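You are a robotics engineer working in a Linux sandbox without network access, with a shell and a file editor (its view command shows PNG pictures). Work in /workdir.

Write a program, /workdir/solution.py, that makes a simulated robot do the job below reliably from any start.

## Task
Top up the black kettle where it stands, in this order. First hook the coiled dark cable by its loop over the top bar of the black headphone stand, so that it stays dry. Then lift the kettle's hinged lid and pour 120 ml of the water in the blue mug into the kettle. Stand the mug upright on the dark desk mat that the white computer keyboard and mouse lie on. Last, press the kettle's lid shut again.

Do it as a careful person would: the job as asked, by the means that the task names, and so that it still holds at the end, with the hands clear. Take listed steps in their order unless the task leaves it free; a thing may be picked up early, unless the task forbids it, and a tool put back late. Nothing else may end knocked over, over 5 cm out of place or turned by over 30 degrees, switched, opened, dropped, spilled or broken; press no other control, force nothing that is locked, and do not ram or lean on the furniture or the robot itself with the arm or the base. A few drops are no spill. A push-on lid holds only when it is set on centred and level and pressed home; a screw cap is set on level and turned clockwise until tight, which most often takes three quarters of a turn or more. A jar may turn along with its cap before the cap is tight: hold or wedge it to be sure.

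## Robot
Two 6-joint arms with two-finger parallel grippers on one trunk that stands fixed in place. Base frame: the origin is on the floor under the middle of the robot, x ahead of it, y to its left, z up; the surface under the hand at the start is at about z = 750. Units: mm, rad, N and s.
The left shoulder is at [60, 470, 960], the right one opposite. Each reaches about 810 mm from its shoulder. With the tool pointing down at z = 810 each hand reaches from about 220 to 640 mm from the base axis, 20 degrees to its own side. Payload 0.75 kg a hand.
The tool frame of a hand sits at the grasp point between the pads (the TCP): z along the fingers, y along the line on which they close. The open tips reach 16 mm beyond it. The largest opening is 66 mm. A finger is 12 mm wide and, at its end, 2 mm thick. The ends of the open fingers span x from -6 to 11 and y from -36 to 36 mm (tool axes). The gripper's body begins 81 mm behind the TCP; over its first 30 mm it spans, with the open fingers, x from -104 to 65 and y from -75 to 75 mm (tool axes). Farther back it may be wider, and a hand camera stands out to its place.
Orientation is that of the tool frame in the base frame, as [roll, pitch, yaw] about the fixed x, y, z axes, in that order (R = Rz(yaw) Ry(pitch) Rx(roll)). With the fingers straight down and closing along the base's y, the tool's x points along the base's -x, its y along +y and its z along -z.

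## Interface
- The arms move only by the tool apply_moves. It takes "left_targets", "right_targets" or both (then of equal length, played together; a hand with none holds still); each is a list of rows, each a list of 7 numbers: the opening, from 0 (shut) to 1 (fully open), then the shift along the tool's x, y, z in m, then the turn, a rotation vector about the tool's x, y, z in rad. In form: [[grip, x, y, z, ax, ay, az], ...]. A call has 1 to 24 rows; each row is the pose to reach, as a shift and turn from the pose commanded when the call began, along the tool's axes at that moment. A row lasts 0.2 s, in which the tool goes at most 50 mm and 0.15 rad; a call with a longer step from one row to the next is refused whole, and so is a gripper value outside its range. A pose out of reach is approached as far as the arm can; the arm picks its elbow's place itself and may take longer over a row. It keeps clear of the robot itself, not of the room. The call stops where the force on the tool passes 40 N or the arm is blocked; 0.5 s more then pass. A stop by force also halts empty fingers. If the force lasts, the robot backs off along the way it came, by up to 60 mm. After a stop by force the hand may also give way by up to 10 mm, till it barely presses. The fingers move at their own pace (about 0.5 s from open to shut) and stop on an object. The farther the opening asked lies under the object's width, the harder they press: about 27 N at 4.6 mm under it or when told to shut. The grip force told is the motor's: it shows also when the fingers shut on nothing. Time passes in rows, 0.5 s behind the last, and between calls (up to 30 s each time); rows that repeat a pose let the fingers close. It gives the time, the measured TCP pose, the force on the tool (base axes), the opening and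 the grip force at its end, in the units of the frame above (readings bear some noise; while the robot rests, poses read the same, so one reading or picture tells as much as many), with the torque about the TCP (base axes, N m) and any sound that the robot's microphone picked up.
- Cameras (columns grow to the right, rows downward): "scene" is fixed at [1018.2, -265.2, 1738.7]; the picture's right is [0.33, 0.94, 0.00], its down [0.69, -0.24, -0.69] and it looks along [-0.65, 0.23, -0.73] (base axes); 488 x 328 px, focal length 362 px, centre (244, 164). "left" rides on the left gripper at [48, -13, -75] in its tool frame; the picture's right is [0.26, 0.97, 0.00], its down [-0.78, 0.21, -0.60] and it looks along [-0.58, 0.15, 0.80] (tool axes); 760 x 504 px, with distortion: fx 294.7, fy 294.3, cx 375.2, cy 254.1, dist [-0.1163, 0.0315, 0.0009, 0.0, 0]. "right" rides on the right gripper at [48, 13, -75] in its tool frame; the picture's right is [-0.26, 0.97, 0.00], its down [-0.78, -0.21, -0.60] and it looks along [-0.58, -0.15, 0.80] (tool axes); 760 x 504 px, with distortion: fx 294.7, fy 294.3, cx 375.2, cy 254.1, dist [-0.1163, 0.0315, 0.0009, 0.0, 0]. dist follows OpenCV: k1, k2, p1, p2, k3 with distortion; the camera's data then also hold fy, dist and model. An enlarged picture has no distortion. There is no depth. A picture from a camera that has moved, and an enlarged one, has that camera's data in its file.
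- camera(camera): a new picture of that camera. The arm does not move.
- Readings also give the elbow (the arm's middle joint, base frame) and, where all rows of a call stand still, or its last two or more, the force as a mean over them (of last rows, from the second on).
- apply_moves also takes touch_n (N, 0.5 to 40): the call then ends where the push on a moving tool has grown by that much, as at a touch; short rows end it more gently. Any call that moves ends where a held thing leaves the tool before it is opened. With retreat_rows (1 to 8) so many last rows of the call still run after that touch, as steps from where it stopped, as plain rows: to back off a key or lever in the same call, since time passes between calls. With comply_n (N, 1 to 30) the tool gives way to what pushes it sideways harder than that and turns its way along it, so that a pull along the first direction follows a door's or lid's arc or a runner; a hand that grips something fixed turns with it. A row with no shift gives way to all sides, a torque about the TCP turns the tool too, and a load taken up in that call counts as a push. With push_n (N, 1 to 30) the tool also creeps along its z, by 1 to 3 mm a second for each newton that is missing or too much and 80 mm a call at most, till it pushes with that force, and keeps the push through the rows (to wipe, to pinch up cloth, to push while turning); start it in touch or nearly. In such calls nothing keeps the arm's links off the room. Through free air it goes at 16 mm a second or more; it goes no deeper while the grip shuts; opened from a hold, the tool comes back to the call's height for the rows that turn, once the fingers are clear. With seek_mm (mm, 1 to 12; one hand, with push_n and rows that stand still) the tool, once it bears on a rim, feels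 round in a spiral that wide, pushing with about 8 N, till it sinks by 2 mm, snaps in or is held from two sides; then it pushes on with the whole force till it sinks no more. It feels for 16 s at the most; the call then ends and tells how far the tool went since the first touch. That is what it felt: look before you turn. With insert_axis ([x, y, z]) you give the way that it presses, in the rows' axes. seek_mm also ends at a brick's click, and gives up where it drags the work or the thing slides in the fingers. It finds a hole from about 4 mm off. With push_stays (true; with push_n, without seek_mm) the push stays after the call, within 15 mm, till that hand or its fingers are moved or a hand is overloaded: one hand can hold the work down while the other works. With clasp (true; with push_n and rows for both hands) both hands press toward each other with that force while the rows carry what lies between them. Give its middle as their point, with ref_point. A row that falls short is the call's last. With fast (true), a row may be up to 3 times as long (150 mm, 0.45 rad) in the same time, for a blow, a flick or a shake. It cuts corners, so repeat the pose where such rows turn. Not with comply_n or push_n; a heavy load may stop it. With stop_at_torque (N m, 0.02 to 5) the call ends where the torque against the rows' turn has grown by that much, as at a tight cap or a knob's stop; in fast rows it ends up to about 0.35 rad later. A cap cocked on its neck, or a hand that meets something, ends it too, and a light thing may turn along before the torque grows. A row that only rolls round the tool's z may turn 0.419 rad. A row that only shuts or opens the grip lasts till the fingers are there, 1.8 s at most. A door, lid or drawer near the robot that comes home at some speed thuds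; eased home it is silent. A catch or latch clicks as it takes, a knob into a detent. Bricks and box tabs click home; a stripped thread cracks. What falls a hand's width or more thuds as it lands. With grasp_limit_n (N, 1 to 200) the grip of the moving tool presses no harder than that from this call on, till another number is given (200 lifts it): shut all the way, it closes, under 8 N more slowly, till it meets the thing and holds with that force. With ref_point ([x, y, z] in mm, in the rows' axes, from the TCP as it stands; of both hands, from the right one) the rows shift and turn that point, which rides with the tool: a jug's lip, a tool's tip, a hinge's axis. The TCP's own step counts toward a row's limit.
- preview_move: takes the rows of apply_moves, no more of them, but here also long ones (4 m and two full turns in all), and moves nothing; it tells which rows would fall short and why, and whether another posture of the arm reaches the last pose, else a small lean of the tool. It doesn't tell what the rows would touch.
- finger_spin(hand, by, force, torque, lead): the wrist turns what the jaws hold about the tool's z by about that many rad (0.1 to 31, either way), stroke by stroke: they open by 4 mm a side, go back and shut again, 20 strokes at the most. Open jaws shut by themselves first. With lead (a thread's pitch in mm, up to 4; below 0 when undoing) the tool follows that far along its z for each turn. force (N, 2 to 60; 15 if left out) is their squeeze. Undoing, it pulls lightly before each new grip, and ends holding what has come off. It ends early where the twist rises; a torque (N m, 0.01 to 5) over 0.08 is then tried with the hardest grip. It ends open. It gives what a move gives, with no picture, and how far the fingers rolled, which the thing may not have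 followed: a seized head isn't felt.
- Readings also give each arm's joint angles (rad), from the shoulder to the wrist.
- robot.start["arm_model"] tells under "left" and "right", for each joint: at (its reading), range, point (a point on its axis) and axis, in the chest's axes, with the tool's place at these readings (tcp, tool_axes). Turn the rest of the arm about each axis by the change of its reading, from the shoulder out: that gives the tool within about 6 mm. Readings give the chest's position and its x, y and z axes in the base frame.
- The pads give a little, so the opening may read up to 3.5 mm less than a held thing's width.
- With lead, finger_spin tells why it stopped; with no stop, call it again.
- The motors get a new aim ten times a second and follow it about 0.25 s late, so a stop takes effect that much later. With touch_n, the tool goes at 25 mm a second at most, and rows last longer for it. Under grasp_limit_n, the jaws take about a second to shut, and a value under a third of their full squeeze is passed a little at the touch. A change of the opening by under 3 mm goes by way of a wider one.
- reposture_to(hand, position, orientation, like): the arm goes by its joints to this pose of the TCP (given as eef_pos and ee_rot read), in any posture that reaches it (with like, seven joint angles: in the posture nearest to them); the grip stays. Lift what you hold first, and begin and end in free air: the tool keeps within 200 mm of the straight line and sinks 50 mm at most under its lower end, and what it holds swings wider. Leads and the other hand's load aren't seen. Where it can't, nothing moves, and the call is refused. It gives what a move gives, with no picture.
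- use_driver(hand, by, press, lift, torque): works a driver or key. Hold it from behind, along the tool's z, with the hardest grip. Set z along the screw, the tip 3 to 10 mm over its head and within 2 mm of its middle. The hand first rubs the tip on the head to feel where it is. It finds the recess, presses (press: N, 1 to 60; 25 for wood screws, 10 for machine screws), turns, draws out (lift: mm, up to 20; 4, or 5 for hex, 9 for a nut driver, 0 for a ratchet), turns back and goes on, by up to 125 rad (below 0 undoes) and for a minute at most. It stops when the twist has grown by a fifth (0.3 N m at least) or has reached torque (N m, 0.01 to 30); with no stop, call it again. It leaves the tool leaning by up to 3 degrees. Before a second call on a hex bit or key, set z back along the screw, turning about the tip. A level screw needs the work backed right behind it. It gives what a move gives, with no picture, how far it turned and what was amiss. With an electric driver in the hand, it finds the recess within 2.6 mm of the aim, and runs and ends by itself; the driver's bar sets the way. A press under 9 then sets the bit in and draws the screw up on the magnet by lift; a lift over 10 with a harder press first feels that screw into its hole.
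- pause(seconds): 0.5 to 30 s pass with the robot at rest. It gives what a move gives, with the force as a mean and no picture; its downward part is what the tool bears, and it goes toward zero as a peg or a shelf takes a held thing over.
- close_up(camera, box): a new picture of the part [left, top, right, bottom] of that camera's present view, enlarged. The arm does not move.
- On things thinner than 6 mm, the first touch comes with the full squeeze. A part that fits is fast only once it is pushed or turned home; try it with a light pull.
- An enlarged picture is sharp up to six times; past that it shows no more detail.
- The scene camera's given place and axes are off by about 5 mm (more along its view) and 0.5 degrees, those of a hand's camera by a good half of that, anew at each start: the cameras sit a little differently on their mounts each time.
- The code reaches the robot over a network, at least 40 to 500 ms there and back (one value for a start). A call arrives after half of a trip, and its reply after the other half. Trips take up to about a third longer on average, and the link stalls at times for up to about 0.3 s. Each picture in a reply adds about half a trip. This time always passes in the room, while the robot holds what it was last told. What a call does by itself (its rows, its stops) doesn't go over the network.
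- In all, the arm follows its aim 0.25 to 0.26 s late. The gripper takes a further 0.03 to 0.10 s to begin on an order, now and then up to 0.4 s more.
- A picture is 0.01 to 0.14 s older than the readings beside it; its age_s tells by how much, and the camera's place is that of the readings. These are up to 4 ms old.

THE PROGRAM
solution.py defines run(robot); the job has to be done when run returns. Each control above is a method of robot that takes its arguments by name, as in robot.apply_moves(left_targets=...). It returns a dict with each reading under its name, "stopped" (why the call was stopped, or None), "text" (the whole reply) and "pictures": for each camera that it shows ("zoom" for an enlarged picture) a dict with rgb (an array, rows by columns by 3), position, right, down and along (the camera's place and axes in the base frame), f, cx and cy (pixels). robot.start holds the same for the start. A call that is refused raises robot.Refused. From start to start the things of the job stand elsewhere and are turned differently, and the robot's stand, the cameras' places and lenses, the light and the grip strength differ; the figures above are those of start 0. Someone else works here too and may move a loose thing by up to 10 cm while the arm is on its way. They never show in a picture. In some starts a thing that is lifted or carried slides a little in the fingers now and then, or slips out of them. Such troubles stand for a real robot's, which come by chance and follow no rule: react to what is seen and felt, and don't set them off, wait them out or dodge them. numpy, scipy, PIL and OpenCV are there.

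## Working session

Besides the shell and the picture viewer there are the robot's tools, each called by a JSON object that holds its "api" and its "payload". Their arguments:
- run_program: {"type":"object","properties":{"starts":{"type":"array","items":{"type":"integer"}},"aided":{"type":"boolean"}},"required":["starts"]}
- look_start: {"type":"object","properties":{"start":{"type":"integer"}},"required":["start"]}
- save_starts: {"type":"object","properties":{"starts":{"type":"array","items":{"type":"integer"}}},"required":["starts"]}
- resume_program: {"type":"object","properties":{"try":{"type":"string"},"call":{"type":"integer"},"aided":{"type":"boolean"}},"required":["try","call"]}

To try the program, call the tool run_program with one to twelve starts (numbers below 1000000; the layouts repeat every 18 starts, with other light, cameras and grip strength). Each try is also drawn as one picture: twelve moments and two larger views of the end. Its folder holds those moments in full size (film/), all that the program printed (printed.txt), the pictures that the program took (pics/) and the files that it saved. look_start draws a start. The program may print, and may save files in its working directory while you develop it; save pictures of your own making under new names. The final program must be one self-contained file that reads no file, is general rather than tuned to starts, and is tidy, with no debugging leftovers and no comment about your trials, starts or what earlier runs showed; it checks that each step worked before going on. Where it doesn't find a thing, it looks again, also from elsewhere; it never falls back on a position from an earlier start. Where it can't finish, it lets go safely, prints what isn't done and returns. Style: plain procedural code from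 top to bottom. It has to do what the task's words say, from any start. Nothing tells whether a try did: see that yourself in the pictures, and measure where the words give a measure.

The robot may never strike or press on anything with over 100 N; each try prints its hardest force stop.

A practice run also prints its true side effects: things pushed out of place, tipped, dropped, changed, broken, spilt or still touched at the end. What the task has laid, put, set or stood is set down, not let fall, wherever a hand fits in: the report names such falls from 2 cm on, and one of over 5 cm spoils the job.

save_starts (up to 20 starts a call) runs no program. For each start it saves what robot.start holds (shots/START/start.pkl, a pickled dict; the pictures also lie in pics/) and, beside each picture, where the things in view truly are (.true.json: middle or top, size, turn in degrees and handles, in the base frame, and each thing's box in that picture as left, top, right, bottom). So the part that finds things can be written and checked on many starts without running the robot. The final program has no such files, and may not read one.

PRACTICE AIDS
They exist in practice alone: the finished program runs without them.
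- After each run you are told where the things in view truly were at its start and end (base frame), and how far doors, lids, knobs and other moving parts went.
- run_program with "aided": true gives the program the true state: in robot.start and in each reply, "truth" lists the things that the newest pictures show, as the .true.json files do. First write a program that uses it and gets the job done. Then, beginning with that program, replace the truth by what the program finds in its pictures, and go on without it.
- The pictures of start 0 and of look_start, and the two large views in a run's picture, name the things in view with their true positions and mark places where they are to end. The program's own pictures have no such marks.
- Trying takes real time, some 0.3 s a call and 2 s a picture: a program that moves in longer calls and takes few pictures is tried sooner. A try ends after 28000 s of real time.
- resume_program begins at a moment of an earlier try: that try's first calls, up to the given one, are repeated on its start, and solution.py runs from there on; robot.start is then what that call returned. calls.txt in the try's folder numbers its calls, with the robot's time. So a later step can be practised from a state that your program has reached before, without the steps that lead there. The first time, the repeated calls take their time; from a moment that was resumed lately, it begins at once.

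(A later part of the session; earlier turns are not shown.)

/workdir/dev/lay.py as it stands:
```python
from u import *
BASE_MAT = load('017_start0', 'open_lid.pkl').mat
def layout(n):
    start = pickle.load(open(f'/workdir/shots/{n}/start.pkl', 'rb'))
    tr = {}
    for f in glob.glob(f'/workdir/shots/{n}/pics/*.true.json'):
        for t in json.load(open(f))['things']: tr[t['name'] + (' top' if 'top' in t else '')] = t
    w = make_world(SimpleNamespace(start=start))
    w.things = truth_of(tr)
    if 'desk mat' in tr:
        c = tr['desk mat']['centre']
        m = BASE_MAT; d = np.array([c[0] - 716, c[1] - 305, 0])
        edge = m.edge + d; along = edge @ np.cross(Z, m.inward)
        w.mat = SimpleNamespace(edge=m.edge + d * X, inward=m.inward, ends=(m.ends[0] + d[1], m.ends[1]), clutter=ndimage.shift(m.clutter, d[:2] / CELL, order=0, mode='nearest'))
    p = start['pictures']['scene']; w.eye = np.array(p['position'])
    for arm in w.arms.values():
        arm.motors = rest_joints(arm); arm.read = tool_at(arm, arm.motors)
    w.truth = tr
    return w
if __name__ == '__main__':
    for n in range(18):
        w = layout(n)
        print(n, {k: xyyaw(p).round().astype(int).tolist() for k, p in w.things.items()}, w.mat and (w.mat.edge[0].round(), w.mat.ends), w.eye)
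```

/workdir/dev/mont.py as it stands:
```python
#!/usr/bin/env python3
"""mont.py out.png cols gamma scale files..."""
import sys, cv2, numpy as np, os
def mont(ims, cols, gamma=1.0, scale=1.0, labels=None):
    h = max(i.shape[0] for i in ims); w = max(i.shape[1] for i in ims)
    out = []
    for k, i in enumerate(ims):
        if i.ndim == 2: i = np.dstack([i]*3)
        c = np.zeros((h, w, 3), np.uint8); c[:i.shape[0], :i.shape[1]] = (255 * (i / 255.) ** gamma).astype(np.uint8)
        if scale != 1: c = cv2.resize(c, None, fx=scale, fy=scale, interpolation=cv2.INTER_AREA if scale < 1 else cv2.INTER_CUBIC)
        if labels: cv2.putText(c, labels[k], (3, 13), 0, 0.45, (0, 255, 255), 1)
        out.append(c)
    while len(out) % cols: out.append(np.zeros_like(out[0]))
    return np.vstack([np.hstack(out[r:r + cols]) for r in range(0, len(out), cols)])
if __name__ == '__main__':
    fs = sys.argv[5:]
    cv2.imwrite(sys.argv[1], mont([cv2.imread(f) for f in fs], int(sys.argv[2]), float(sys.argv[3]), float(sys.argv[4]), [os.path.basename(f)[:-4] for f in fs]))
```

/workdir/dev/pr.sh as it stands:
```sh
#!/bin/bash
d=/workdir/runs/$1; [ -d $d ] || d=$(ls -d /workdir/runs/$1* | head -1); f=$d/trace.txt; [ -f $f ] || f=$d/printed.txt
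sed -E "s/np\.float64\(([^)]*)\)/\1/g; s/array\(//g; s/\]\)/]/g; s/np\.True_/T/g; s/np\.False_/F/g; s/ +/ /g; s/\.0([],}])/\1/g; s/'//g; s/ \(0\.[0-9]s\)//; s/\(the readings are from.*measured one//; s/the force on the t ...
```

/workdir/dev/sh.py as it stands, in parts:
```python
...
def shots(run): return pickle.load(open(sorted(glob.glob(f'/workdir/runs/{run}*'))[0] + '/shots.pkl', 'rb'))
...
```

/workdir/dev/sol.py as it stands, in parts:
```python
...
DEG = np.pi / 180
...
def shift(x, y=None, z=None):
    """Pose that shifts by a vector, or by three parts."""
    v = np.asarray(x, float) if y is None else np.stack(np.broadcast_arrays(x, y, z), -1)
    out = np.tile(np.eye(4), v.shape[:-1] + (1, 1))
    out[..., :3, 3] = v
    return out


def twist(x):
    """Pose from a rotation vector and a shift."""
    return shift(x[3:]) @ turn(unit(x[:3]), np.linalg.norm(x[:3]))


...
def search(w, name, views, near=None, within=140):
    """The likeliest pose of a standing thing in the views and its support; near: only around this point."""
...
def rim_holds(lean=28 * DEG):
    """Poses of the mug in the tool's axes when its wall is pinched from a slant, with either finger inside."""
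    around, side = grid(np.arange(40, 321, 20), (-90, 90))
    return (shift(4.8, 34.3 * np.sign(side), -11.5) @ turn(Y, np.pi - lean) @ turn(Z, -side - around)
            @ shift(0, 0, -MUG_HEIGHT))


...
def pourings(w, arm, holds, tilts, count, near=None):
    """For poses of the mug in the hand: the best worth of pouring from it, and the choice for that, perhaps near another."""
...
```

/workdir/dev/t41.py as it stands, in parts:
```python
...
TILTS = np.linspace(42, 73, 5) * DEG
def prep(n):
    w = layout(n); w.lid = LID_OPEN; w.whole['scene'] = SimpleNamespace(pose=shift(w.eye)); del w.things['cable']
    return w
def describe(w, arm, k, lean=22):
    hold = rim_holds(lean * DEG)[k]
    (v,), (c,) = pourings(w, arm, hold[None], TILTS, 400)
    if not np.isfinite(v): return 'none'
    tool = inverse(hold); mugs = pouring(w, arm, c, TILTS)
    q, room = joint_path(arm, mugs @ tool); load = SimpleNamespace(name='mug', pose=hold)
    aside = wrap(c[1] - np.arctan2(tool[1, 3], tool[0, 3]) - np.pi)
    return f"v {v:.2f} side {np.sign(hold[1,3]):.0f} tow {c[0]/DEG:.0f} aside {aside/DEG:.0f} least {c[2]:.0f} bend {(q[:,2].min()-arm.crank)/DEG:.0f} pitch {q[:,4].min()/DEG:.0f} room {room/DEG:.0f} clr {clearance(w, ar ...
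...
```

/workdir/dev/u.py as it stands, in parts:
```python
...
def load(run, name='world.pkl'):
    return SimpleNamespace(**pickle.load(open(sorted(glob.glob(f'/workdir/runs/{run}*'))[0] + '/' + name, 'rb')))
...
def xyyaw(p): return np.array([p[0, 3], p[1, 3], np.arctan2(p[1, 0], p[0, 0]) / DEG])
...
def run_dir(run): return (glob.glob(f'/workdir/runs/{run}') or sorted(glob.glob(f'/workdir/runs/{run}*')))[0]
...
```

```bash
cd /workdir/dev; cat > t75.py <<'EOF'
from t41 import *
for n in map(int, sys.argv[1:]):
    w = prep(n); print(n, xyyaw(w.things['kettle']).round(), xyyaw(w.things['mug']).round())
    for arm in w.arms.values():
        for lean in (15, 22, 28, 35, 42):
            holds = rim_holds(lean * DEG)
            ks = [0, 1]
            p = pourings(w, arm, holds[ks], TILTS, 300)[0]
            print('  ', arm.hand, lean, describe(w, arm, ks[p.argmax()], lean), flush=True)
EOF
(python3 t75.py 10 1 11 > a.out 2>&1 &) ; python3 t75.py 5 7 12 > b.out 2>&1; sleep 5; cat a.out b.out | grep -v right; for r in 023_start5 023_start1 023_start11 024_start10 024_start12 025_start19 022_start7; do echo $r; ./pr.sh $r | grep -E "seat_mug|pourings 400|sweep|gauge|STOP" | cut -c1-150; done
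```

```text
10 [352. -31. 159.] [317. 177. 143.]
   left 15 v -1.84 side 1 tow 152 aside 0 least 105 bend 44 pitch 19 room 3 clr 19 hid 0.12
   left 22 v -1.57 side 1 tow 120 aside -36 least 105 bend 54 pitch 29 room 12 clr 19 hid 0.62
   left 28 v -1.19 side 1 tow 176 aside 12 least 105 bend 50 pitch 32 room 9 clr 20 hid 0.25
   left 35 v -1.23 side 1 tow 112 aside -36 least 105 bend 53 pitch 49 room 11 clr 22 hid 0.38
   left 42 v -0.85 side 1 tow 192 aside 24 least 105 bend 55 pitch 35 room 13 clr 24 hid 0.25
1 [420. -90. -90.] [384. 203.  38.]
   left 15 v -1.58 side 1 tow 184 aside -48 least 30 bend 45 pitch 57 room 4 clr 22 hid 0.00
   left 22 v -0.73 side 1 tow 184 aside -36 least 30 bend 52 pitch 47 room 10 clr 22 hid 0.00
   left 28 v -0.32 side 1 tow 192 aside -24 least 30 bend 54 pitch 46 room 11 clr 27 hid 0.00
   left 35 v -0.13 side 1 tow 200 aside -12 least 30 bend 55 pitch 43 room 13 clr 31 hid 0.00
   left 42 v -0.11 side 1 tow 200 aside -12 least 30 bend 63 pitch 34 room 19 clr 27 hid 0.00
11 [ 339. -104. -122.] [279.  87.  55.]
   left 15 v -1.33 side 1 tow 168 aside -48 least 80 bend 54 pitch 46 room 12 clr 16 hid 0.00
   left 22 v -0.71 side 1 tow 176 aside -36 least 30 bend 61 pitch 44 room 18 clr 18 hid 0.00
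   left 28 v -0.39 side 1 tow 184 aside -24 least 55 bend 62 pitch 43 room 17 clr 23 hid 0.00
   left 35 v -0.27 side 1 tow 184 aside -24 least 55 bend 68 pitch 35 room 21 clr 27 hid 0.00
   left 42 v -0.22 side 1 tow 192 aside -12 least 55 bend 70 pitch 32 room 18 clr 26 hid 0.00
5 [415.   6. 177.] [359. 192. -38.]
   left 15 v -1.78 side 1 tow 168 aside 0 least 105 bend 44 pitch 29 room 3 clr 19 hid 0.12
   left 22 v -1.57 side 1 tow 136 aside -24 least 105 bend 52 pitch 22 room 8 clr 23 hid 0.62
   left 28 v -1.11 side 1 tow 184 aside 12 least 105 bend 50 pitch 33 room 8 clr 22 hid 0.12
   left 35 v -1.01 side 1 tow 144 aside -12 least 105 bend 55 pitch 29 room 12 clr 28 hid 0.62
   left 42 v -0.81 side 1 tow 152 aside 0 least 80 bend 58 pitch 30 room 15 clr 24 hid 0.62
7 [443.   1. 174.] [313. 223.   0.]
   left 15 v -2.01 side 1 tow 128 aside -48 least 105 bend 45 pitch 21 room 5 clr 19 hid 0.00
   left 22 v -1.51 side 1 tow 128 aside -48 least 105 bend 51 pitch 26 room 10 clr 19 hid 0.00
   left 28 v -1.29 side 1 tow 136 aside -36 least 105 bend 53 pitch 26 room 11 clr 18 hid 0.00
   left 35 v -1.01 side 1 tow 144 aside -24 least 105 bend 54 pitch 27 room 12 clr 20 hid 0.00
   left 42 v -0.78 side 1 tow 144 aside -12 least 80 bend 51 pitch 38 room 9 clr 22 hid 0.00
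12 [307. -60.  45.] [ 424.  193. -160.]
   left 15 v -1.12 side -1 tow 112 aside 24 least 80 bend 53 pitch 21 room 7 clr 22 hid 0.00
   left 22 v -0.65 side -1 tow 112 aside 24 least 80 bend 56 pitch 28 room 13 clr 22 hid 0.00
   left 28 v -0.38 side -1 tow 104 aside 12 least 80 bend 55 pitch 28 room 13 clr 29 hid 0.00
   left 35 v -0.34 side -1 tow 104 aside 12 least 80 bend 57 pitch 36 room 14 clr 29 hid 0.00
   left 42 v -0.32 side -1 tow 96 aside 12 least 80 bend 64 pitch 34 room 20 clr 36 hid 0.00
023_start5
 [81] gauge left -> 188.8
 [93] seat_mug left -> (True 1.4 [7. 34. -11.] [0.45 0.04 -0.89] w 7.4 bend 99 F 16 {[370 180 805] -35 t0})
 [96] seat_mug left -> (True 0.8 [7. 34. -11.] [0.45 0.04 -0.89] w 7.4 bend 96 F 15 {[367 181 843] -35 t1})
023_start1
 [99] gauge left -> 183.7
 [112] seat_mug left -> (True 2 [6. 35. -12.] [0.43 0.02 -0.9 ] w 6.7 bend 87 F 14 {[393 215 807] 43 t3})
 [115] seat_mug left -> (True 0.4 [6. 35. -12.] [0.43 0.02 -0.9 ] w 6.7 bend 85 F 14 {[391 217 845] 43 t1})
023_start11
 STOP call 47 stopped in row 10 (right hand): the held thing left the tool; the commanded pose is now the measured one
 [92] gauge left -> 177.3
 [104] seat_mug left -> (True 2.2 [5. 34. -10.] [0.46 0.03 -0.89] w 6.8 bend 65 F 15 {[289 106 806] 57 t2})
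 [107] seat_mug left -> (True 0.6 [5. 34. -10.] [0.46 0.03 -0.89] w 6.8 bend 64 F 15 {[291 104 844] 57 t0})
024_start10
 [84] gauge left -> 186.3
 [96] seat_mug left -> (True 2.3 [6. 34. -10.] [0.45 0.03 -0.89] w 7.2 bend 75 F 14 {[297 187 805] 147 t2})
 [99] seat_mug left -> (True 0.3 [6. 34. -9.] [0.45 0.03 -0.89] w 7.2 bend 72 F 15 {[298 189 843] 146 t0})
 [99] pourings 400 left -> (-1.88 [112.  -90.7 105. ])
 [104] seat_mug left -> (True 26.5 [5. 34. -9.] [0.44 0.02 -0.9 ] w 7.2 bend 47 F 4 {[402 -11 1067] -142 t27})
 [105] pourings 400 left -> (-1.71 [112.  -90.7 105. ])
 [108] seat_mug left -> (True 42.1 [6. 33. -10.] [0.43 0.01 -0.9 ] w 7 bend 54 F 5 {[358 -84 1051] -156 t42})
 [112] sweep_to_keep 186.3 126.3 0.7219842382218724 -> 62.4
 [115] pourings 400 left -> (-1.93 [112.  -90.7 105. ])
 [118] seat_mug left -> (True 39.9 [6. 33. -10.] [0.42 0.  -0.91] w 6.9 bend 55 F 13 {[357 -88 1026] -155 t40})
 [119] sweep_to_keep 126.3 66.3 0.7219842382218724 -> 74.8
 [127] seat_mug left -> (True 0.6 [6. 34. -9.] [0.42 0.01 -0.91] w 6.7 bend 71 F 23 {[609 482 855] -58 t1})
 [129] seat_mug left -> (True 0.7 [6. 34. -9.] [0.42 0.01 -0.91] w 6.7 bend 73 F 5 {[608 484 822] -59 t1})
 [135] gauge left -> 65.1
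024_start12
 [82] gauge left -> 178.5
 [95] seat_mug left -> (True 2 [7. -34. -9.] [0.45 -0.03 -0.89] w 7 bend 97 F 16 {[409 191 804] -168 t2})
 [98] seat_mug left -> (True 0.2 [7. -34. -9.] [0.45 -0.03 -0.89] w 7 bend 94 F 14 {[409 192 843] -168 t0})
 [98] pourings 400 left -> (-0.58 [104.  -112.7 80. ])
 [103] seat_mug left -> (True 26.9 [7. -34. -9.] [0.45 -0.03 -0.89] w 7 bend 49 F 17 {[359 183 1245] -159 t28})
 [104] pourings 400 left -> (-0.5 [104.  -112.7 80. ])
 [110] seat_mug left -> (True 42.1 [7. -34. -9.] [0.45 -0.02 -0.89] w 6.9 bend 58 F 6 {[284 -114 1017] -163 t43})
 [111] pourings 400 left -> (-0.52 [104.  -97.0 80. ])
 [114] seat_mug left -> (True 42.2 [7. -34. -9.] [0.45 -0.02 -0.89] w 6.9 bend 58 F 3 {[282 -115 1015] -163 t43})
 [115] sweep_to_keep 178.5 118.5 0.7330382858376184 -> 63.8
 [118] pourings 400 left -> (-0.52 [104.  -95.0 80. ])
 [121] seat_mug left -> (True 40.8 [7. -34. -9.] [0.44 -0.02 -0.9 ] w 7.1 bend 57 F 30 {[283 -114 1009] -163 t41})
 [122] sweep_to_keep 119.7 58.5 0.7330382858376184 -> 76.8
 [135] seat_mug left -> (True 2.2 [7. -34. -9.] [0.42 -0.03 -0.91] w 6.6 bend 72 F 18 {[590 586 855] 157 t3})
 [138] seat_mug left -> (True 0.2 [7. -34. -9.] [0.42 -0.04 -0.91] w 6.6 bend 74 F 4 {[589 583 810] 154 t1})
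 [144] gauge left -> 59.4
025_start19
 [90] gauge left -> 185.5
 [102] seat_mug left -> (True 1.8 [5. 34. -12.] [0.44 0.01 -0.9 ] w 6.7 bend 87 F 15 {[395 214 806] 42 t3})
 [105] seat_mug left -> (True 0.4 [5. 35. -11.] [0.43 0.01 -0.9 ] w 6.7 bend 84 F 13 {[394 215 845] 42 t1})
 [105] pourings 400 left -> (-0.64 [192.  91.8 30. ])
 [113] seat_mug left -> (True 38.9 [2. 37. -4.] [0.18 0.07 -0.98] w 4.8 bend 50 F 5 {[459 35 1059] 111 t39})
 [114] pourings 400 left -> (-3.09 [176.  93.0 30. ])
 [119] seat_mug left -> (True 41 [2. 37. -5.] [0.18 0.06 -0.98] w 4.8 bend 41 F 28 {[472 -28 998] 102 t42})
 [120] sweep_to_keep 185.5 125.5 0.7246564784589609 -> 63.5
 [123] pourings 400 left -> (-3.05 [176.  84.4 30. ])
 [129] seat_mug left -> (True 39.9 [3. 37. 5.] [0.19 0.02 -0.98] w 3.5 bend 41 F 8 {[483 -30 992] 102 t40})
 [130] sweep_to_keep 135.2 65.5 0.7246564784589609 -> 75.8
 [138] seat_mug left -> (True 0.7 [2. 39. 10.] [0.19 0.06 -0.98] w 3.5 bend 66 F 22 {[588 482 857] -163 t1})
 [141] seat_mug left -> (True 0.4 [2. 39. 9.] [0.19 0.06 -0.98] w 3.5 bend 69 F 4 {[590 488 820] -172 t1})
 [147] gauge left -> 55.8
022_start7
 [12] seat_mug left -> (True 39.8 [8. 35. -11.] [0.42 -0.02 -0.91] w 5.6 bend 51 F 13 {[485 -21 1027] 72 t40})
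 [21] seat_mug left -> (True 1.7 [7. 36. -11.] [0.4  0.01 -0.92] w 5.7 bend 65 F 23 {[632 458 856] -159 t1})
 [24] seat_mug left -> (True 0.9 [7. 36. -11.] [0.4  0.01 -0.92] w 5.7 bend 68 F 4 {[635 457 822] -155 t1})
 [30] gauge left -> 105.3
```

```bash
cd /workdir/dev; cat > t77.py <<'EOF'
from u import *
import re
for run in sys.argv[1:]:
    d = run_dir(run); L = pickle.load(open(d + '/log.pkl', 'rb'))
    seats = {}
    for l in open(d + '/trace.txt'):
        m = re.search(r'\[(\d+)\] seat_mug (\w+) -> \((\w+), np.float64\(([\d.]+)\), array\(\[(.*?)\]\), array\(\[(.*?)\]\)', l)
        if m: seats[int(m.group(1))] = (m.group(2), float(m.group(4)), np.array(m.group(5).split(','), float), np.array(m.group(6).split(','), float))
    print(run, end=': ')
    last = {}
    for i, (name, kw, r, pics) in enumerate(L):
        for h in ('left', 'right'):
            wd = r.get(h + '_width')
            if wd is None: continue
            if i > 70 and 1 < wd < 9 and abs(wd - last.get(h, 0)) > 0.25: print(f"[{i} {h[0]} t{r['time']:.0f} w{wd}{' F' + str(r[h + '_finger_force']) if last.get(h, 0) > 9 else ''}{' fast' if kw.get('fast') else ''}]", end=' ')
            if abs(wd - last.get(h, 0)) > 0.25: last[h] = wd
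        if i in seats: print(f"({seats[i][1]:.0f}° z{seats[i][2][2]:.0f} l{np.degrees(np.arcsin(seats[i][3][0])):.0f})", end=' ')
    print('\n')
EOF
python3 t77.py $(ls ../runs | grep -E "^02[45]")
```

```text
024_start0: [93 l t253 w7.8 F26.7] (2° z-11 l26) (0° z-10 l26) (1° z-11 l26) (3° z-10 l25) [119 r t302 w7.9 F26.7] [120 r t304 w7.5] (3° z-11 l25) (1° z-11 l25) [130 r t331 w5.3] (22° z-8 l7) (38° z-9 l7) (41° z-9 l7) [146 r t357 w5.0] (41° z-9 l7) (1° z-8 l7) (0° z-8 l7) [178 r t437 w7.8 F26.6] (2° z-10 l27) (1° z-10 l27) (3° z-10 l25) (0° z-10 l26) [204 l t484 w7.5 F27.0] (2° z-12 l27) (1° z-12 l27) (1° z-12 l27) (0° z-12 l27) 

024_start10: [93 l t240 w7.2 F27.1] (2° z-10 l27) (0° z-9 l27) (26° z-9 l26) (42° z-10 l25) [115 l t280 w6.9] (40° z-10 l25) (1° z-9 l25) (1° z-9 l25) 

024_start12: [92 l t262 w7.2 F27.0] (2° z-9 l27) (0° z-9 l27) (27° z-9 l27) [106 l t299 w6.9] (42° z-9 l27) (42° z-9 l27) (41° z-9 l26) [125 l t335 w6.6] (2° z-9 l25) (0° z-9 l25) 

024_start13: [89 l t245 w7.6 F30.0] [90 l t247 w5.4] (10° z-8 l19) (0° z-8 l19) (25° z-8 l19) [103 l t274 w5.1] [104 l t278 w4.5] (34° z-12 l19) (40° z-12 l19) (40° z-12 l19) (0° z-11 l18) (0° z-11 l18) 

024_start14: [93 l t244 w7.1 F32.8] (1° z-11 l27) (0° z-11 l27) (27° z-11 l27) (41° z-11 l27) [113 l t280 w5.9] (55° z-24 l24) (32° z-11 l23) (41° z-9 l22) (43° z-8 l20) (40° z-8 l20) [141 l t334 w4.6] (5° z-5 l15) (0° z-5 l15) 

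024_start6: [92 l t241 w6.9 F19.4] [93 l t243 w5.9] (6° z-6 l23) (0° z-6 l23) (26° z-7 l23) [107 l t269 w5.6] [108 l t273 w5.2] (33° z-5 l22) [115 l t285 w4.8] (42° z-7 l19) (39° z-6 l17) [133 l t319 w4.3] (42° z-2 l17) (9° z-5 l13) (0° z-5 l13) 

024_start8: [94 l t235 w7.0 F32.9] [95 l t238 w5.5] (5° z-10 l24) [98 l t240 w4.9] (4° z-9 l20) (26° z-10 l20) (41° z-10 l19) (42° z-10 l19) [118 l t269 w4.2] (44° z-9 l15) (1° z-8 l14) (0° z-8 l14) 

024_start9: [112 l t266 w7.5 F29.9] [113 l t268 w6.7] (3° z-11 l25) (0° z-11 l25) (25° z-10 l26) (42° z-11 l25) [135 l t316 w5.9] (43° z-9 l21) (42° z-9 l21) [149 l t346 w5.1] (43° z-8 l18) (1° z-7 l17) (0° z-6 l17) 

025_start19: [99 l t267 w7.4 F30.4] [100 l t269 w6.7] (2° z-12 l26) (0° z-11 l25) [108 l t289 w6.4] [109 l t294 w5.8] [110 l t299 w5.0] (39° z-4 l10) (41° z-5 l10) [121 l t325 w4.7] [124 l t336 w4.0] [125 l t340 w3.5] (40° z5 l11) (1° z10 l11) (0° z9 l11) [142 l t383 w3.9] 

025_start20: [91 l t242 w7.1 F28.8] (3° z-12 l27) (1° z-12 l27) (26° z-11 l27) [103 l t261 w6.1] (42° z-8 l26) (41° z-9 l26) [120 l t297 w5.8 fast] [121 l t301 w5.2] [122 l t305 w4.5] [123 l t309 w3.8] (9° z-3 l17) (0° z-2 l17) [143 l t354 w6.6 F28.2] (2° z-10 l27) (0° z-9 l27) [151 l t368 w5.5] (27° z-7 l25) (41° z-7 l25) (2° z-6 l24) (1° z-6 l23) 

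025_start21: [90 l t242 w6.7 F27.0] [91 l t244 w5.8] (4° z-10 l25) (1° z-10 l25) (26° z-10 l25) [103 l t264 w5.5] (40° z-10 l25) (40° z-11 l24) (2° z-10 l24) (0° z-10 l24) 

025_start22: [94 l t273 w7.3 F33.0] (2° z-9 l26) (0° z-10 l26) [105 l t307 w5.8] (30° z-8 l21) (40° z-8 l21) [115 l t325 w5.4 fast] [116 l t329 w4.6] [117 l t333 w3.7] (40° z-1 l20) (1° z-0 l19) (1° z-0 l19) 

025_start25: [97 l t270 w6.8 F33.0] [98 l t272 w6.5] (1° z-12 l27) (0° z-12 l27) (25° z-12 l27) [120 l t340 w6.1] [124 l t360 w5.1] (47° z-9 l17) (43° z-9 l17) [145 l t393 w4.6 fast] [148 l t402 w4.2] [149 l t406 w3.8] [151 l t415 w4.1] [152 l t420 w3.8] (11° z-4 l6) (1° z-4 l6) [176 l t490 w7.0 F32.9] [177 l t492 w5.9] (4° z-8 l23) (0° z-8 l23) (26° z-10 l24) [203 l t589 w5.3] (42° z-10 l22) [219 l t634 w5.0] [221 l t644 w4.6] (6° z-10 l17) (0° z-9 l16) [243 l t699 w7.2 F32.7] (3° z-16 l26) (1° z-15 l26) [251 l t713 w6.9] (26° z-10 l27) [255 l t720 w6.3] [258 l t735 w5.8] [266 l t775 w5.1] [267 l t780 w4.7] (41° z-10 l20) (41° z-10 l19) [291 l t841 w4.4] (5° z-7 l14) (0° z-7 l14) [311 l t887 w7.2 F33.1] [312 l t889 w6.5] (6° z-13 l33) (6° z-18 l27) (6° z-18 l27) 

025_start33: [120 l t350 w6.9 F31.1] [121 l t352 w6.4] (4° z-9 l25) (1° z-9 l25) [128 l t369 w5.4] [129 l t374 w5.1] (30° z-7 l20) [136 l t394 w4.8] (41° z-7 l19) [142 l t406 w4.4 fast] (39° z-9 l19) [152 l t437 w3.9] (3° z-5 l16) (0° z-4 l16) 

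025_start34: [142 l t323 w7.8 F21.9] (2° z-9 l27) (0° z-9 l27) [149 l t334 w5.4] (22° z-8 l14) (40° z-8 l14) (42° z-7 l14) (38° z-12 l14) [171 l t366 w4.9] (8° z-2 l7) (1° z-1 l7) [198 l t434 w7.0 F22.2] [199 l t436 w6.2] (7° z-6 l22) [202 l t439 w5.8] (2° z-6 l21) [207 l t455 w5.3] (23° z-6 l20) [212 l t465 w4.9] (36° z-6 l19) (40° z-7 l19) [223 l t480 w4.4] [225 l t488 w3.7] (11° z-4 l9) (1° z-4 l9) 

025_start35: [103 l t277 w6.9 F32.5] (2° z-9 l27) (0° z-9 l27) (2° z-10 l25) (0° z-10 l25) 
```

```bash
cd /workdir/dev; cat > t78.py <<'EOF'
from u import *
import re
def pose_of(r, h):
    p = shift(r[h + '_eef_pos']); p[:3, :3] = Rotation.from_euler('xyz', r[h + '_ee_rot']).as_matrix(); return p
for run in sys.argv[1:]:
    d = run_dir(run); L = pickle.load(open(d + '/log.pkl', 'rb'))
    seats = {}
    for l in open(d + '/trace.txt'):
        m = re.search(r'\[(\d+)\] seat_mug (\w+) -> \((\w+), np.float64\(([\d.]+)\), array\(\[(.*?)\]\), array\(\[(.*?)\]\)', l)
        if m: seats[int(m.group(1))] = (m.group(2), float(m.group(4)), np.array(m.group(5).split(','), float), np.array(m.group(6).split(','), float))
    print(run); hold = None; prev = {}
    for i, (name, kw, r, pics) in enumerate(L):
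        if i in seats: hold = seats[i]; print(f"      seat tilt {hold[1]:.0f} top {hold[2]} lean {np.degrees(np.arcsin(hold[3][0])):.0f}")
        if hold and name == 'apply_moves' and hold[0] + '_targets' in kw and prev[hold[0] + '_width'] < 10:
            h = hold[0]; rows = np.array(kw[h + '_targets']); p0 = pose_of(prev, h)
            T = np.array([p0 @ twist(np.r_[row[4:], 1000 * row[1:4]]) for row in rows])
            T = np.concatenate([[p0], T]); axis = hold[3]; com = hold[2] - 55 * axis - np.array([3, 0, 5])
            g = -T[:, 2, :3]
            tq = np.cross(com, 4.5 * g)
            P = T[:, :3, 3]; acc = np.linalg.norm(np.diff(np.vstack([P[:1], P, P[-1:]]), 2, axis=0), axis=1).max() / 0.04
            print(f"   {i} rows {len(rows)} dt {r['time'] - prev['time']:.1f} swivel {tq[:, 1].min():4.0f} {tq[:, 1].max():4.0f} tilt {np.degrees(np.arccos((g @ -axis).clip(-1, 1))).max():.0f} acc {acc:.0f} w {prev[h + '_width']} -> {r[h + '_width']}", 'fast' if kw.get('fast') else '', '<<<' if prev[h + '_width'] - r[h + '_width'] > 0.35 else '')
        prev = {**prev, **r}
EOF
python3 t78.py 024_start10 024_start12 025_start19 025_start34 | cut -c1-100 | head -150
```

```text
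024_start10
      seat tilt 2 top [  6.  34. -10.] lean 27
   97 rows 8 dt 2.6 swivel    8   14 tilt 5 acc 144 w 7.2 -> 7.2  
      seat tilt 0 top [ 6. 34. -9.] lean 27
   100 rows 14 dt 10.9 swivel   13   30 tilt 8 acc 99 w 7.2 -> 7.2  
   101 rows 14 dt 3.4 swivel    3   30 tilt 12 acc 93 w 7.2 -> 7.2  
   102 rows 14 dt 3.4 swivel  -35    4 tilt 22 acc 364 w 7.2 -> 7.2  
      seat tilt 26 top [ 5. 34. -9.] lean 26
   106 rows 16 dt 4.6 swivel  -68  -36 tilt 40 acc 272 w 7.2 -> 7.0  
      seat tilt 42 top [  6.  33. -10.] lean 25
   113 rows 3 dt 1.2 swivel  -69  -68 tilt 41 acc 61 w 7.0 -> 7.0  
   115 rows 15 dt 3.5 swivel -105  -68 tilt 65 acc 557 w 7.0 -> 6.9  
   116 rows 3 dt 1.5 swivel  -68  -68 tilt 39 acc 455 w 6.9 -> 6.9  
      seat tilt 40 top [  6.  33. -10.] lean 25
   120 rows 5 dt 2.3 swivel  -70  -69 tilt 39 acc 176 w 6.9 -> 6.9  
   122 rows 17 dt 4.1 swivel -120  -69 tilt 76 acc 629 w 6.9 -> 6.7  
   123 rows 17 dt 4.1 swivel  -73  -58 tilt 41 acc 271 w 6.7 -> 6.7  
   124 rows 17 dt 4.0 swivel  -64  -45 tilt 33 acc 617 w 6.7 -> 6.7  
   125 rows 17 dt 4.0 swivel  -45  -15 tilt 23 acc 284 w 6.7 -> 6.7  
   126 rows 17 dt 4.0 swivel  -12   25 tilt 9 acc 202 w 6.7 -> 6.7  
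      seat tilt 1 top [ 6. 34. -9.] lean 25
   128 rows 9 dt 2.6 swivel   23   29 tilt 2 acc 231 w 6.7 -> 6.7  
      seat tilt 1 top [ 6. 34. -9.] lean 25
   130 rows 21 dt 5.1 swivel   20   21 tilt 0 acc 81 w 6.7 -> 6.7  
   131 rows 3 dt 1.4 swivel   21   21 tilt 0 acc 0 w 6.7 -> 43.8  
   156 rows 18 dt 4.4 swivel   17   98 tilt 30 acc 146 w 0.2 -> 0.2  
   157 rows 18 dt 4.2 swivel   81  103 tilt 31 acc 147 w 0.2 -> 0.2  
024_start12
      seat tilt 2 top [  7. -34.  -9.] lean 27
   96 rows 8 dt 3.7 swivel    3    5 tilt 7 acc 147 w 7.0 -> 7.0  
      seat tilt 0 top [  7. -34.  -9.] lean 27
   99 rows 18 dt 8.3 swivel  -30    4 tilt 14 acc 94 w 7.0 -> 7.0  
   100 rows 18 dt 4.5 swivel  -47  -29 tilt 21 acc 154 w 7.0 -> 7.0  
   101 rows 18 dt 4.5 swivel  -54  -48 tilt 26 acc 918 w 7.0 -> 7.0  
      seat tilt 27 top [  7. -34.  -9.] lean 27
   105 rows 21 dt 8.4 swivel  -58  -41 tilt 29 acc 178 w 7.0 -> 7.0  
   106 rows 21 dt 5.1 swivel  -47  -36 tilt 32 acc 532 w 7.0 -> 6.9  
   107 rows 21 dt 5.0 swivel  -57  -47 tilt 39 acc 772 w 6.9 -> 6.9  
   108 rows 21 dt 5.1 swivel  -59  -56 tilt 43 acc 180 w 6.9 -> 6.9  
      seat tilt 42 top [  7. -34.  -9.] lean 27
   112 rows 3 dt 4.1 swivel  -57  -54 tilt 42 acc 23 w 6.9 -> 6.9  
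      seat tilt 42 top [  7. -34.  -9.] lean 27
   116 rows 3 dt 3.6 swivel  -54  -51 tilt 42 acc 78 w 6.9 -> 6.9  
   118 rows 15 dt 4.0 swivel  -69  -50 tilt 64 acc 558 w 6.9 -> 7.1  
   119 rows 3 dt 1.8 swivel  -55  -51 tilt 41 acc 360 w 7.1 -> 7.1  
      seat tilt 41 top [  7. -34.  -9.] lean 26
   123 rows 4 dt 3.6 swivel  -61  -57 tilt 42 acc 91 w 7.1 -> 7.1  
   125 rows 15 dt 3.9 swivel  -84  -61 tilt 75 acc 587 w 7.1 -> 6.6  <<<
   126 rows 20 dt 16.0 swivel  -61  -32 tilt 43 acc 86 w 6.6 -> 6.6  
   127 rows 20 dt 4.9 swivel  -34    5 tilt 19 acc 947 w 6.6 -> 6.6  
   128 rows 20 dt 4.8 swivel    7   40 tilt 13 acc 69 w 6.6 -> 6.6  
   129 rows 20 dt 4.9 swivel   40   58 tilt 16 acc 106 w 6.6 -> 6.6  
   130 rows 20 dt 5.2 swivel   54   59 tilt 16 acc 36 w 6.6 -> 6.6  
   131 rows 20 dt 4.9 swivel   34   55 tilt 13 acc 145 w 6.6 -> 6.6  
   132 rows 20 dt 4.8 swivel   34   51 tilt 12 acc 364 w 6.6 -> 6.6  
   133 rows 20 dt 4.9 swivel   29   50 tilt 12 acc 204 w 6.6 -> 6.6  
      seat tilt 2 top [  7. -34.  -9.] lean 25
   136 rows 9 dt 4.1 swivel   22   30 tilt 6 acc 129 w 6.6 -> 6.6  
      seat tilt 0 top [  7. -34.  -9.] lean 25
   139 rows 15 dt 5.1 swivel   28   28 tilt 5 acc 28 w 6.6 -> 6.7  
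   140 rows 3 dt 1.7 swivel   26   26 tilt 4 acc 0 w 6.7 -> 43.7  
   160 rows 6 dt 2.6 swivel   14   16 tilt 3 acc 179 w 0.0 -> 0.0  
   162 rows 3 dt 2.1 swivel   14   15 tilt 3 acc 112 w 0.0 -> 0.0  
   163 rows 8 dt 2.5 swivel   15   15 tilt 3 acc 34 w 0.0 -> 0.0  
   164 rows 9 dt 2.7 swivel    9   13 tilt 3 acc 410 w 0.0 -> 0.0  
   165 rows 4 dt 1.7 swivel  -21   15 tilt 12 acc 709 w 0.0 -> 0.0  
   167 rows 16 dt 4.6 swivel  -17   88 tilt 29 acc 168 w 0.0 -> 0.0  
   168 rows 16 dt 4.2 swivel   86  107 tilt 33 acc 201 w 0.0 -> 0.0  
025_start19
      seat tilt 2 top [  5.  34. -12.] lean 26
   103 rows 9 dt 3.8 swivel   22   28 tilt 0 acc 121 w 6.7 -> 6.7  
      seat tilt 0 top [  5.  35. -11.] lean 25
   106 rows 20 dt 6.4 swivel   23   30 tilt 5 acc 93 w 6.7 -> 6.7  
   107 rows 20 dt 4.8 swivel   13   35 tilt 6 acc 74 w 6.7 -> 6.7  
   108 rows 20 dt 4.8 swivel   -1   33 tilt 9 acc 308 w 6.7 -> 6.4  
   109 rows 20 dt 4.8 swivel   27   49 tilt 10 acc 177 w 6.4 -> 5.8  <<<
   110 rows 20 dt 4.9 swivel   24   48 tilt 10 acc 178 w 5.8 -> 5.0  <<<
   111 rows 20 dt 4.8 swivel  -15   24 tilt 27 acc 858 w 5.0 -> 4.8  
      seat tilt 39 top [ 2. 37. -4.] lean 10
   115 rows 20 dt 6.6 swivel  -89  -32 tilt 40 acc 63 w 4.8 -> 4.8  
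   116 rows 20 dt 4.8 swivel  -37   -3 tilt 29 acc 553 w 4.8 -> 4.8  
   117 rows 20 dt 4.9 swivel  -83  -30 tilt 42 acc 306 w 4.8 -> 4.8  
      seat tilt 41 top [ 2. 37. -5.] lean 10
   121 rows 12 dt 5.0 swivel  -79  -64 tilt 42 acc 25 w 4.8 -> 4.7  
   123 rows 15 dt 3.3 swivel -102  -65 tilt 65 acc 1080 w 4.7 -> 4.7 fast 
   124 rows 20 dt 4.9 swivel  -65  -49 tilt 45 acc 320 w 4.7 -> 4.0  <<<
   125 rows 20 dt 4.8 swivel  -51   -9 tilt 27 acc 352 w 4.0 -> 3.5  <<<
   126 rows 20 dt 4.8 swivel  -46   -2 tilt 23 acc 403 w 3.5 -> 3.5  
   127 rows 20 dt 4.8 swivel  -81  -46 tilt 42 acc 346 w 3.5 -> 3.5  
      seat tilt 40 top [ 3. 37.  5.] lean 11
   131 rows 6 dt 3.9 swivel -119 -109 tilt 42 acc 225 w 3.5 -> 3.5  
   133 rows 15 dt 3.8 swivel -165 -111 tilt 76 acc 1196 w 3.5 -> 3.5 fast 
   134 rows 18 dt 4.5 swivel -114  -92 tilt 42 acc 89 w 3.5 -> 3.5  
   135 rows 18 dt 4.4 swivel  -93  -57 tilt 29 acc 384 w 3.5 -> 3.5  
   136 rows 18 dt 4.4 swivel  -54   -1 tilt 15 acc 532 w 3.5 -> 3.5  
      seat tilt 1 top [ 2. 39. 10.] lean 11
   139 rows 9 dt 3.9 swivel    1    7 tilt 3 acc 263 w 3.5 -> 3.5  
      seat tilt 0 top [ 2. 39.  9.] lean 11
   142 rows 18 dt 5.8 swivel   -1    0 tilt 1 acc 57 w 3.5 -> 3.9  
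   143 rows 3 dt 1.6 swivel   -2   -2 tilt 1 acc 0 w 3.9 -> 43.8  
025_start34
      seat tilt 2 top [ 5. 37. -9.] lean 27
   146 rows 8 dt 2.7 swivel   16   20 tilt 0 acc 108 w 7.8 -> 7.8  
      seat tilt 0 top [ 5. 37. -9.] lean 27
   149 rows 19 dt 6.0 swivel   20   81 tilt 19 acc 52 w 7.8 -> 5.4  <<<
   150 rows 19 dt 4.5 swivel   57   87 tilt 25 acc 659 w 5.4 -> 5.3  
      seat tilt 22 top [ 6. 37. -8.] lean 14
   154 rows 15 dt 4.9 swivel    6   16 tilt 26 acc 192 w 5.3 -> 5.3  
   155 rows 15 dt 3.6 swivel   13   15 tilt 31 acc 740 w 5.3 -> 5.3  
   156 rows 15 dt 3.6 swivel   14   20 tilt 40 acc 150 w 5.3 -> 5.3  
      seat tilt 40 top [ 6. 38. -8.] lean 14
   160 rows 7 dt 3.2 swivel   18   22 tilt 42 acc 120 w 5.3 -> 5.3  
      seat tilt 42 top [ 6. 38. -7.] lean 14
   164 rows 3 dt 2.1 swivel   21   26 tilt 42 acc 37 w 5.3 -> 5.4  
   166 rows 15 dt 3.7 swivel   24   34 tilt 65 acc 581 w 5.3 -> 5.4 fast 
   167 rows 3 dt 1.6 swivel   20   25 tilt 42 acc 57 w 5.4 -> 5.4  
      seat tilt 38 top [ 10.  35. -12.] lean 14
   171 rows 6 dt 2.8 swivel    9   13 tilt 43 acc 336 w 5.4 -> 4.9  <<<
   173 rows 15 dt 3.6 swivel    8   23 tilt 75 acc 564 w 4.9 -> 5.0 fast 
   174 rows 17 dt 4.2 swivel   12   56 tilt 43 acc 195 w 5.0 -> 5.0  
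   175 rows 17 dt 4.0 swivel   38   60 tilt 37 acc 231 w 5.0 -> 5.0  
   176 rows 17 dt 4.0 swivel   29   39 tilt 19 acc 348 w 5.0 -> 5.0  
   177 rows 17 dt 4.0 swivel    1   27 tilt 14 acc 145 w 5.0 -> 5.1  
   178 rows 17 dt 4.1 swivel  -13    1 tilt 7 acc 342 w 5.1 -> 4.9  
      seat tilt 8 top [ 4. 38. -2.] lean 7
   181 rows 10 dt 3.3 swivel  -31   -5 tilt 10 acc 93 w 4.9 -> 4.9  
      seat tilt 1 top [ 4. 39. -1.] lean 7
   184 rows 16 dt 4.5 swivel   -6   -1 tilt 4 acc 50 w 4.9 -> 4.9  
   185 rows 3 dt 1.8 swivel   -5   -5 tilt 4 acc 0 w 4.9 -> 43.6  
   199 rows 8 dt 2.2 swivel  -89  -83 tilt 24 acc 242 w 7.0 -> 6.2  <<<
      seat tilt 7 top [ 4. 38. -6.] lean 22
   202 rows 8 dt 2.9 swivel   -4   12 tilt 10 acc 136 w 6.2 -> 5.8  <<<
      seat tilt 2 top [ 4. 38. -6.] lean 21
   205 rows 21 dt 6.2 swivel    7   54 tilt 12 acc 90 w 5.8 -> 5.8  
   206 rows 21 dt 4.9 swivel   37   54 tilt 12 acc 365 w 5.8 -> 5.8  
   207 rows 21 dt 4.8 swivel   49   85 tilt 23 acc 432 w 5.8 -> 5.3  <<<
   208 rows 21 dt 4.8 swivel   52   87 tilt 28 acc 250 w 5.3 -> 5.2  
      seat tilt 23 top [ 5. 38. -6.] lean 20
   212 rows 14 dt 4.9 swivel   46   71 tilt 41 acc 34 w 5.2 -> 4.9  
      seat tilt 36 top [ 7. 41. -6.] lean 19
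   216 rows 5 dt 3.1 swivel   59   72 tilt 43 acc 42 w 4.9 -> 4.9  
      seat tilt 40 top [ 8. 38. -7.] lean 19
   220 rows 5 dt 2.6 swivel   68   72 tilt 43 acc 17 w 4.9 -> 4.9  
   222 rows 13 dt 3.2 swivel   71  104 tilt 78 acc 664 w 4.9 -> 4.9 fast 
   223 rows 17 dt 4.2 swivel   71   91 tilt 43 acc 355 w 4.9 -> 4.4  <<<
   224 rows 17 dt 4.0 swivel   31   74 tilt 24 acc 173 w 4.4 -> 4.2  
   225 rows 17 dt 4.0 swivel   23   33 tilt 13 acc 722 w 4.2 -> 3.7  <<<
   226 rows 17 dt 4.0 swivel  -18   20 tilt 9 acc 121 w 3.7 -> 3.7  
   227 rows 17 dt 4.1 swivel  -18   -5 tilt 1 acc 327 w 3.7 -> 3.7  
      seat tilt 11 top [ 4. 38. -4.] lean 9
```

```bash
cd /workdir/dev; python3 - <<'EOF'
from u import *
for run in ('025_start19', '025_start20', '025_start22', '024_start14'):
    S = pickle.load(open(run_dir(run) + '/shots.pkl', 'rb'))
    print(run, [(v.call, v.camera[0]) for v in S if v.loads['left'] and v.loads['left'][0] == 'mug'])
EOF
LATER=1 python3 sh.py 025_start19 104 112 118 128 137 140
```

```text
025_start19 [(101, 'l'), (102, 's'), (104, 'l'), (105, 's'), (112, 'l'), (113, 's'), (114, 's'), (118, 'l'), (119, 's'), (120, 's'), (128, 'l'), (129, 's'), (130, 's'), (137, 'l'), (138, 's'), (140, 'l'), (141, 's')]
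025_start20 [(93, 'l'), (94, 's'), (96, 'l'), (97, 's'), (100, 'l'), (101, 's'), (102, 's'), (106, 'l'), (107, 's'), (108, 's'), (115, 'l'), (116, 's'), (117, 's'), (124, 'l'), (125, 's'), (127, 'l'), (128, 's'), (145, 'l'), (146, 's'), (148, 'l'), (149, 's'), (152, 'l'), (153, 's'), (154, 's'), (157, 'l'), (158, 's'), (159, 's'), (166, 'l'), (167, 's'), (169, 'l'), (170, 's')]
025_start22 [(96, 'l'), (97, 's'), (99, 'l'), (100, 's'), (106, 'l'), (107, 's'), (108, 's'), (110, 'l'), (111, 's'), (112, 's'), (119, 'l'), (120, 's'), (121, 's'), (128, 'l'), (129, 's'), (131, 'l'), (132, 's')]
024_start14 [(95, 'l'), (96, 's'), (98, 'l'), (99, 's'), (102, 'l'), (103, 's'), (104, 's'), (107, 'l'), (108, 's'), (109, 's'), (115, 'l'), (116, 's'), (117, 's'), (120, 'l'), (121, 's'), (122, 's'), (127, 'l'), (128, 's'), (129, 's'), (132, 'l'), (133, 's'), (134, 's'), (136, 'l'), (137, 's'), (138, 's'), (146, 'l'), (147, 's'), (150, 'l'), (151, 's')]
```

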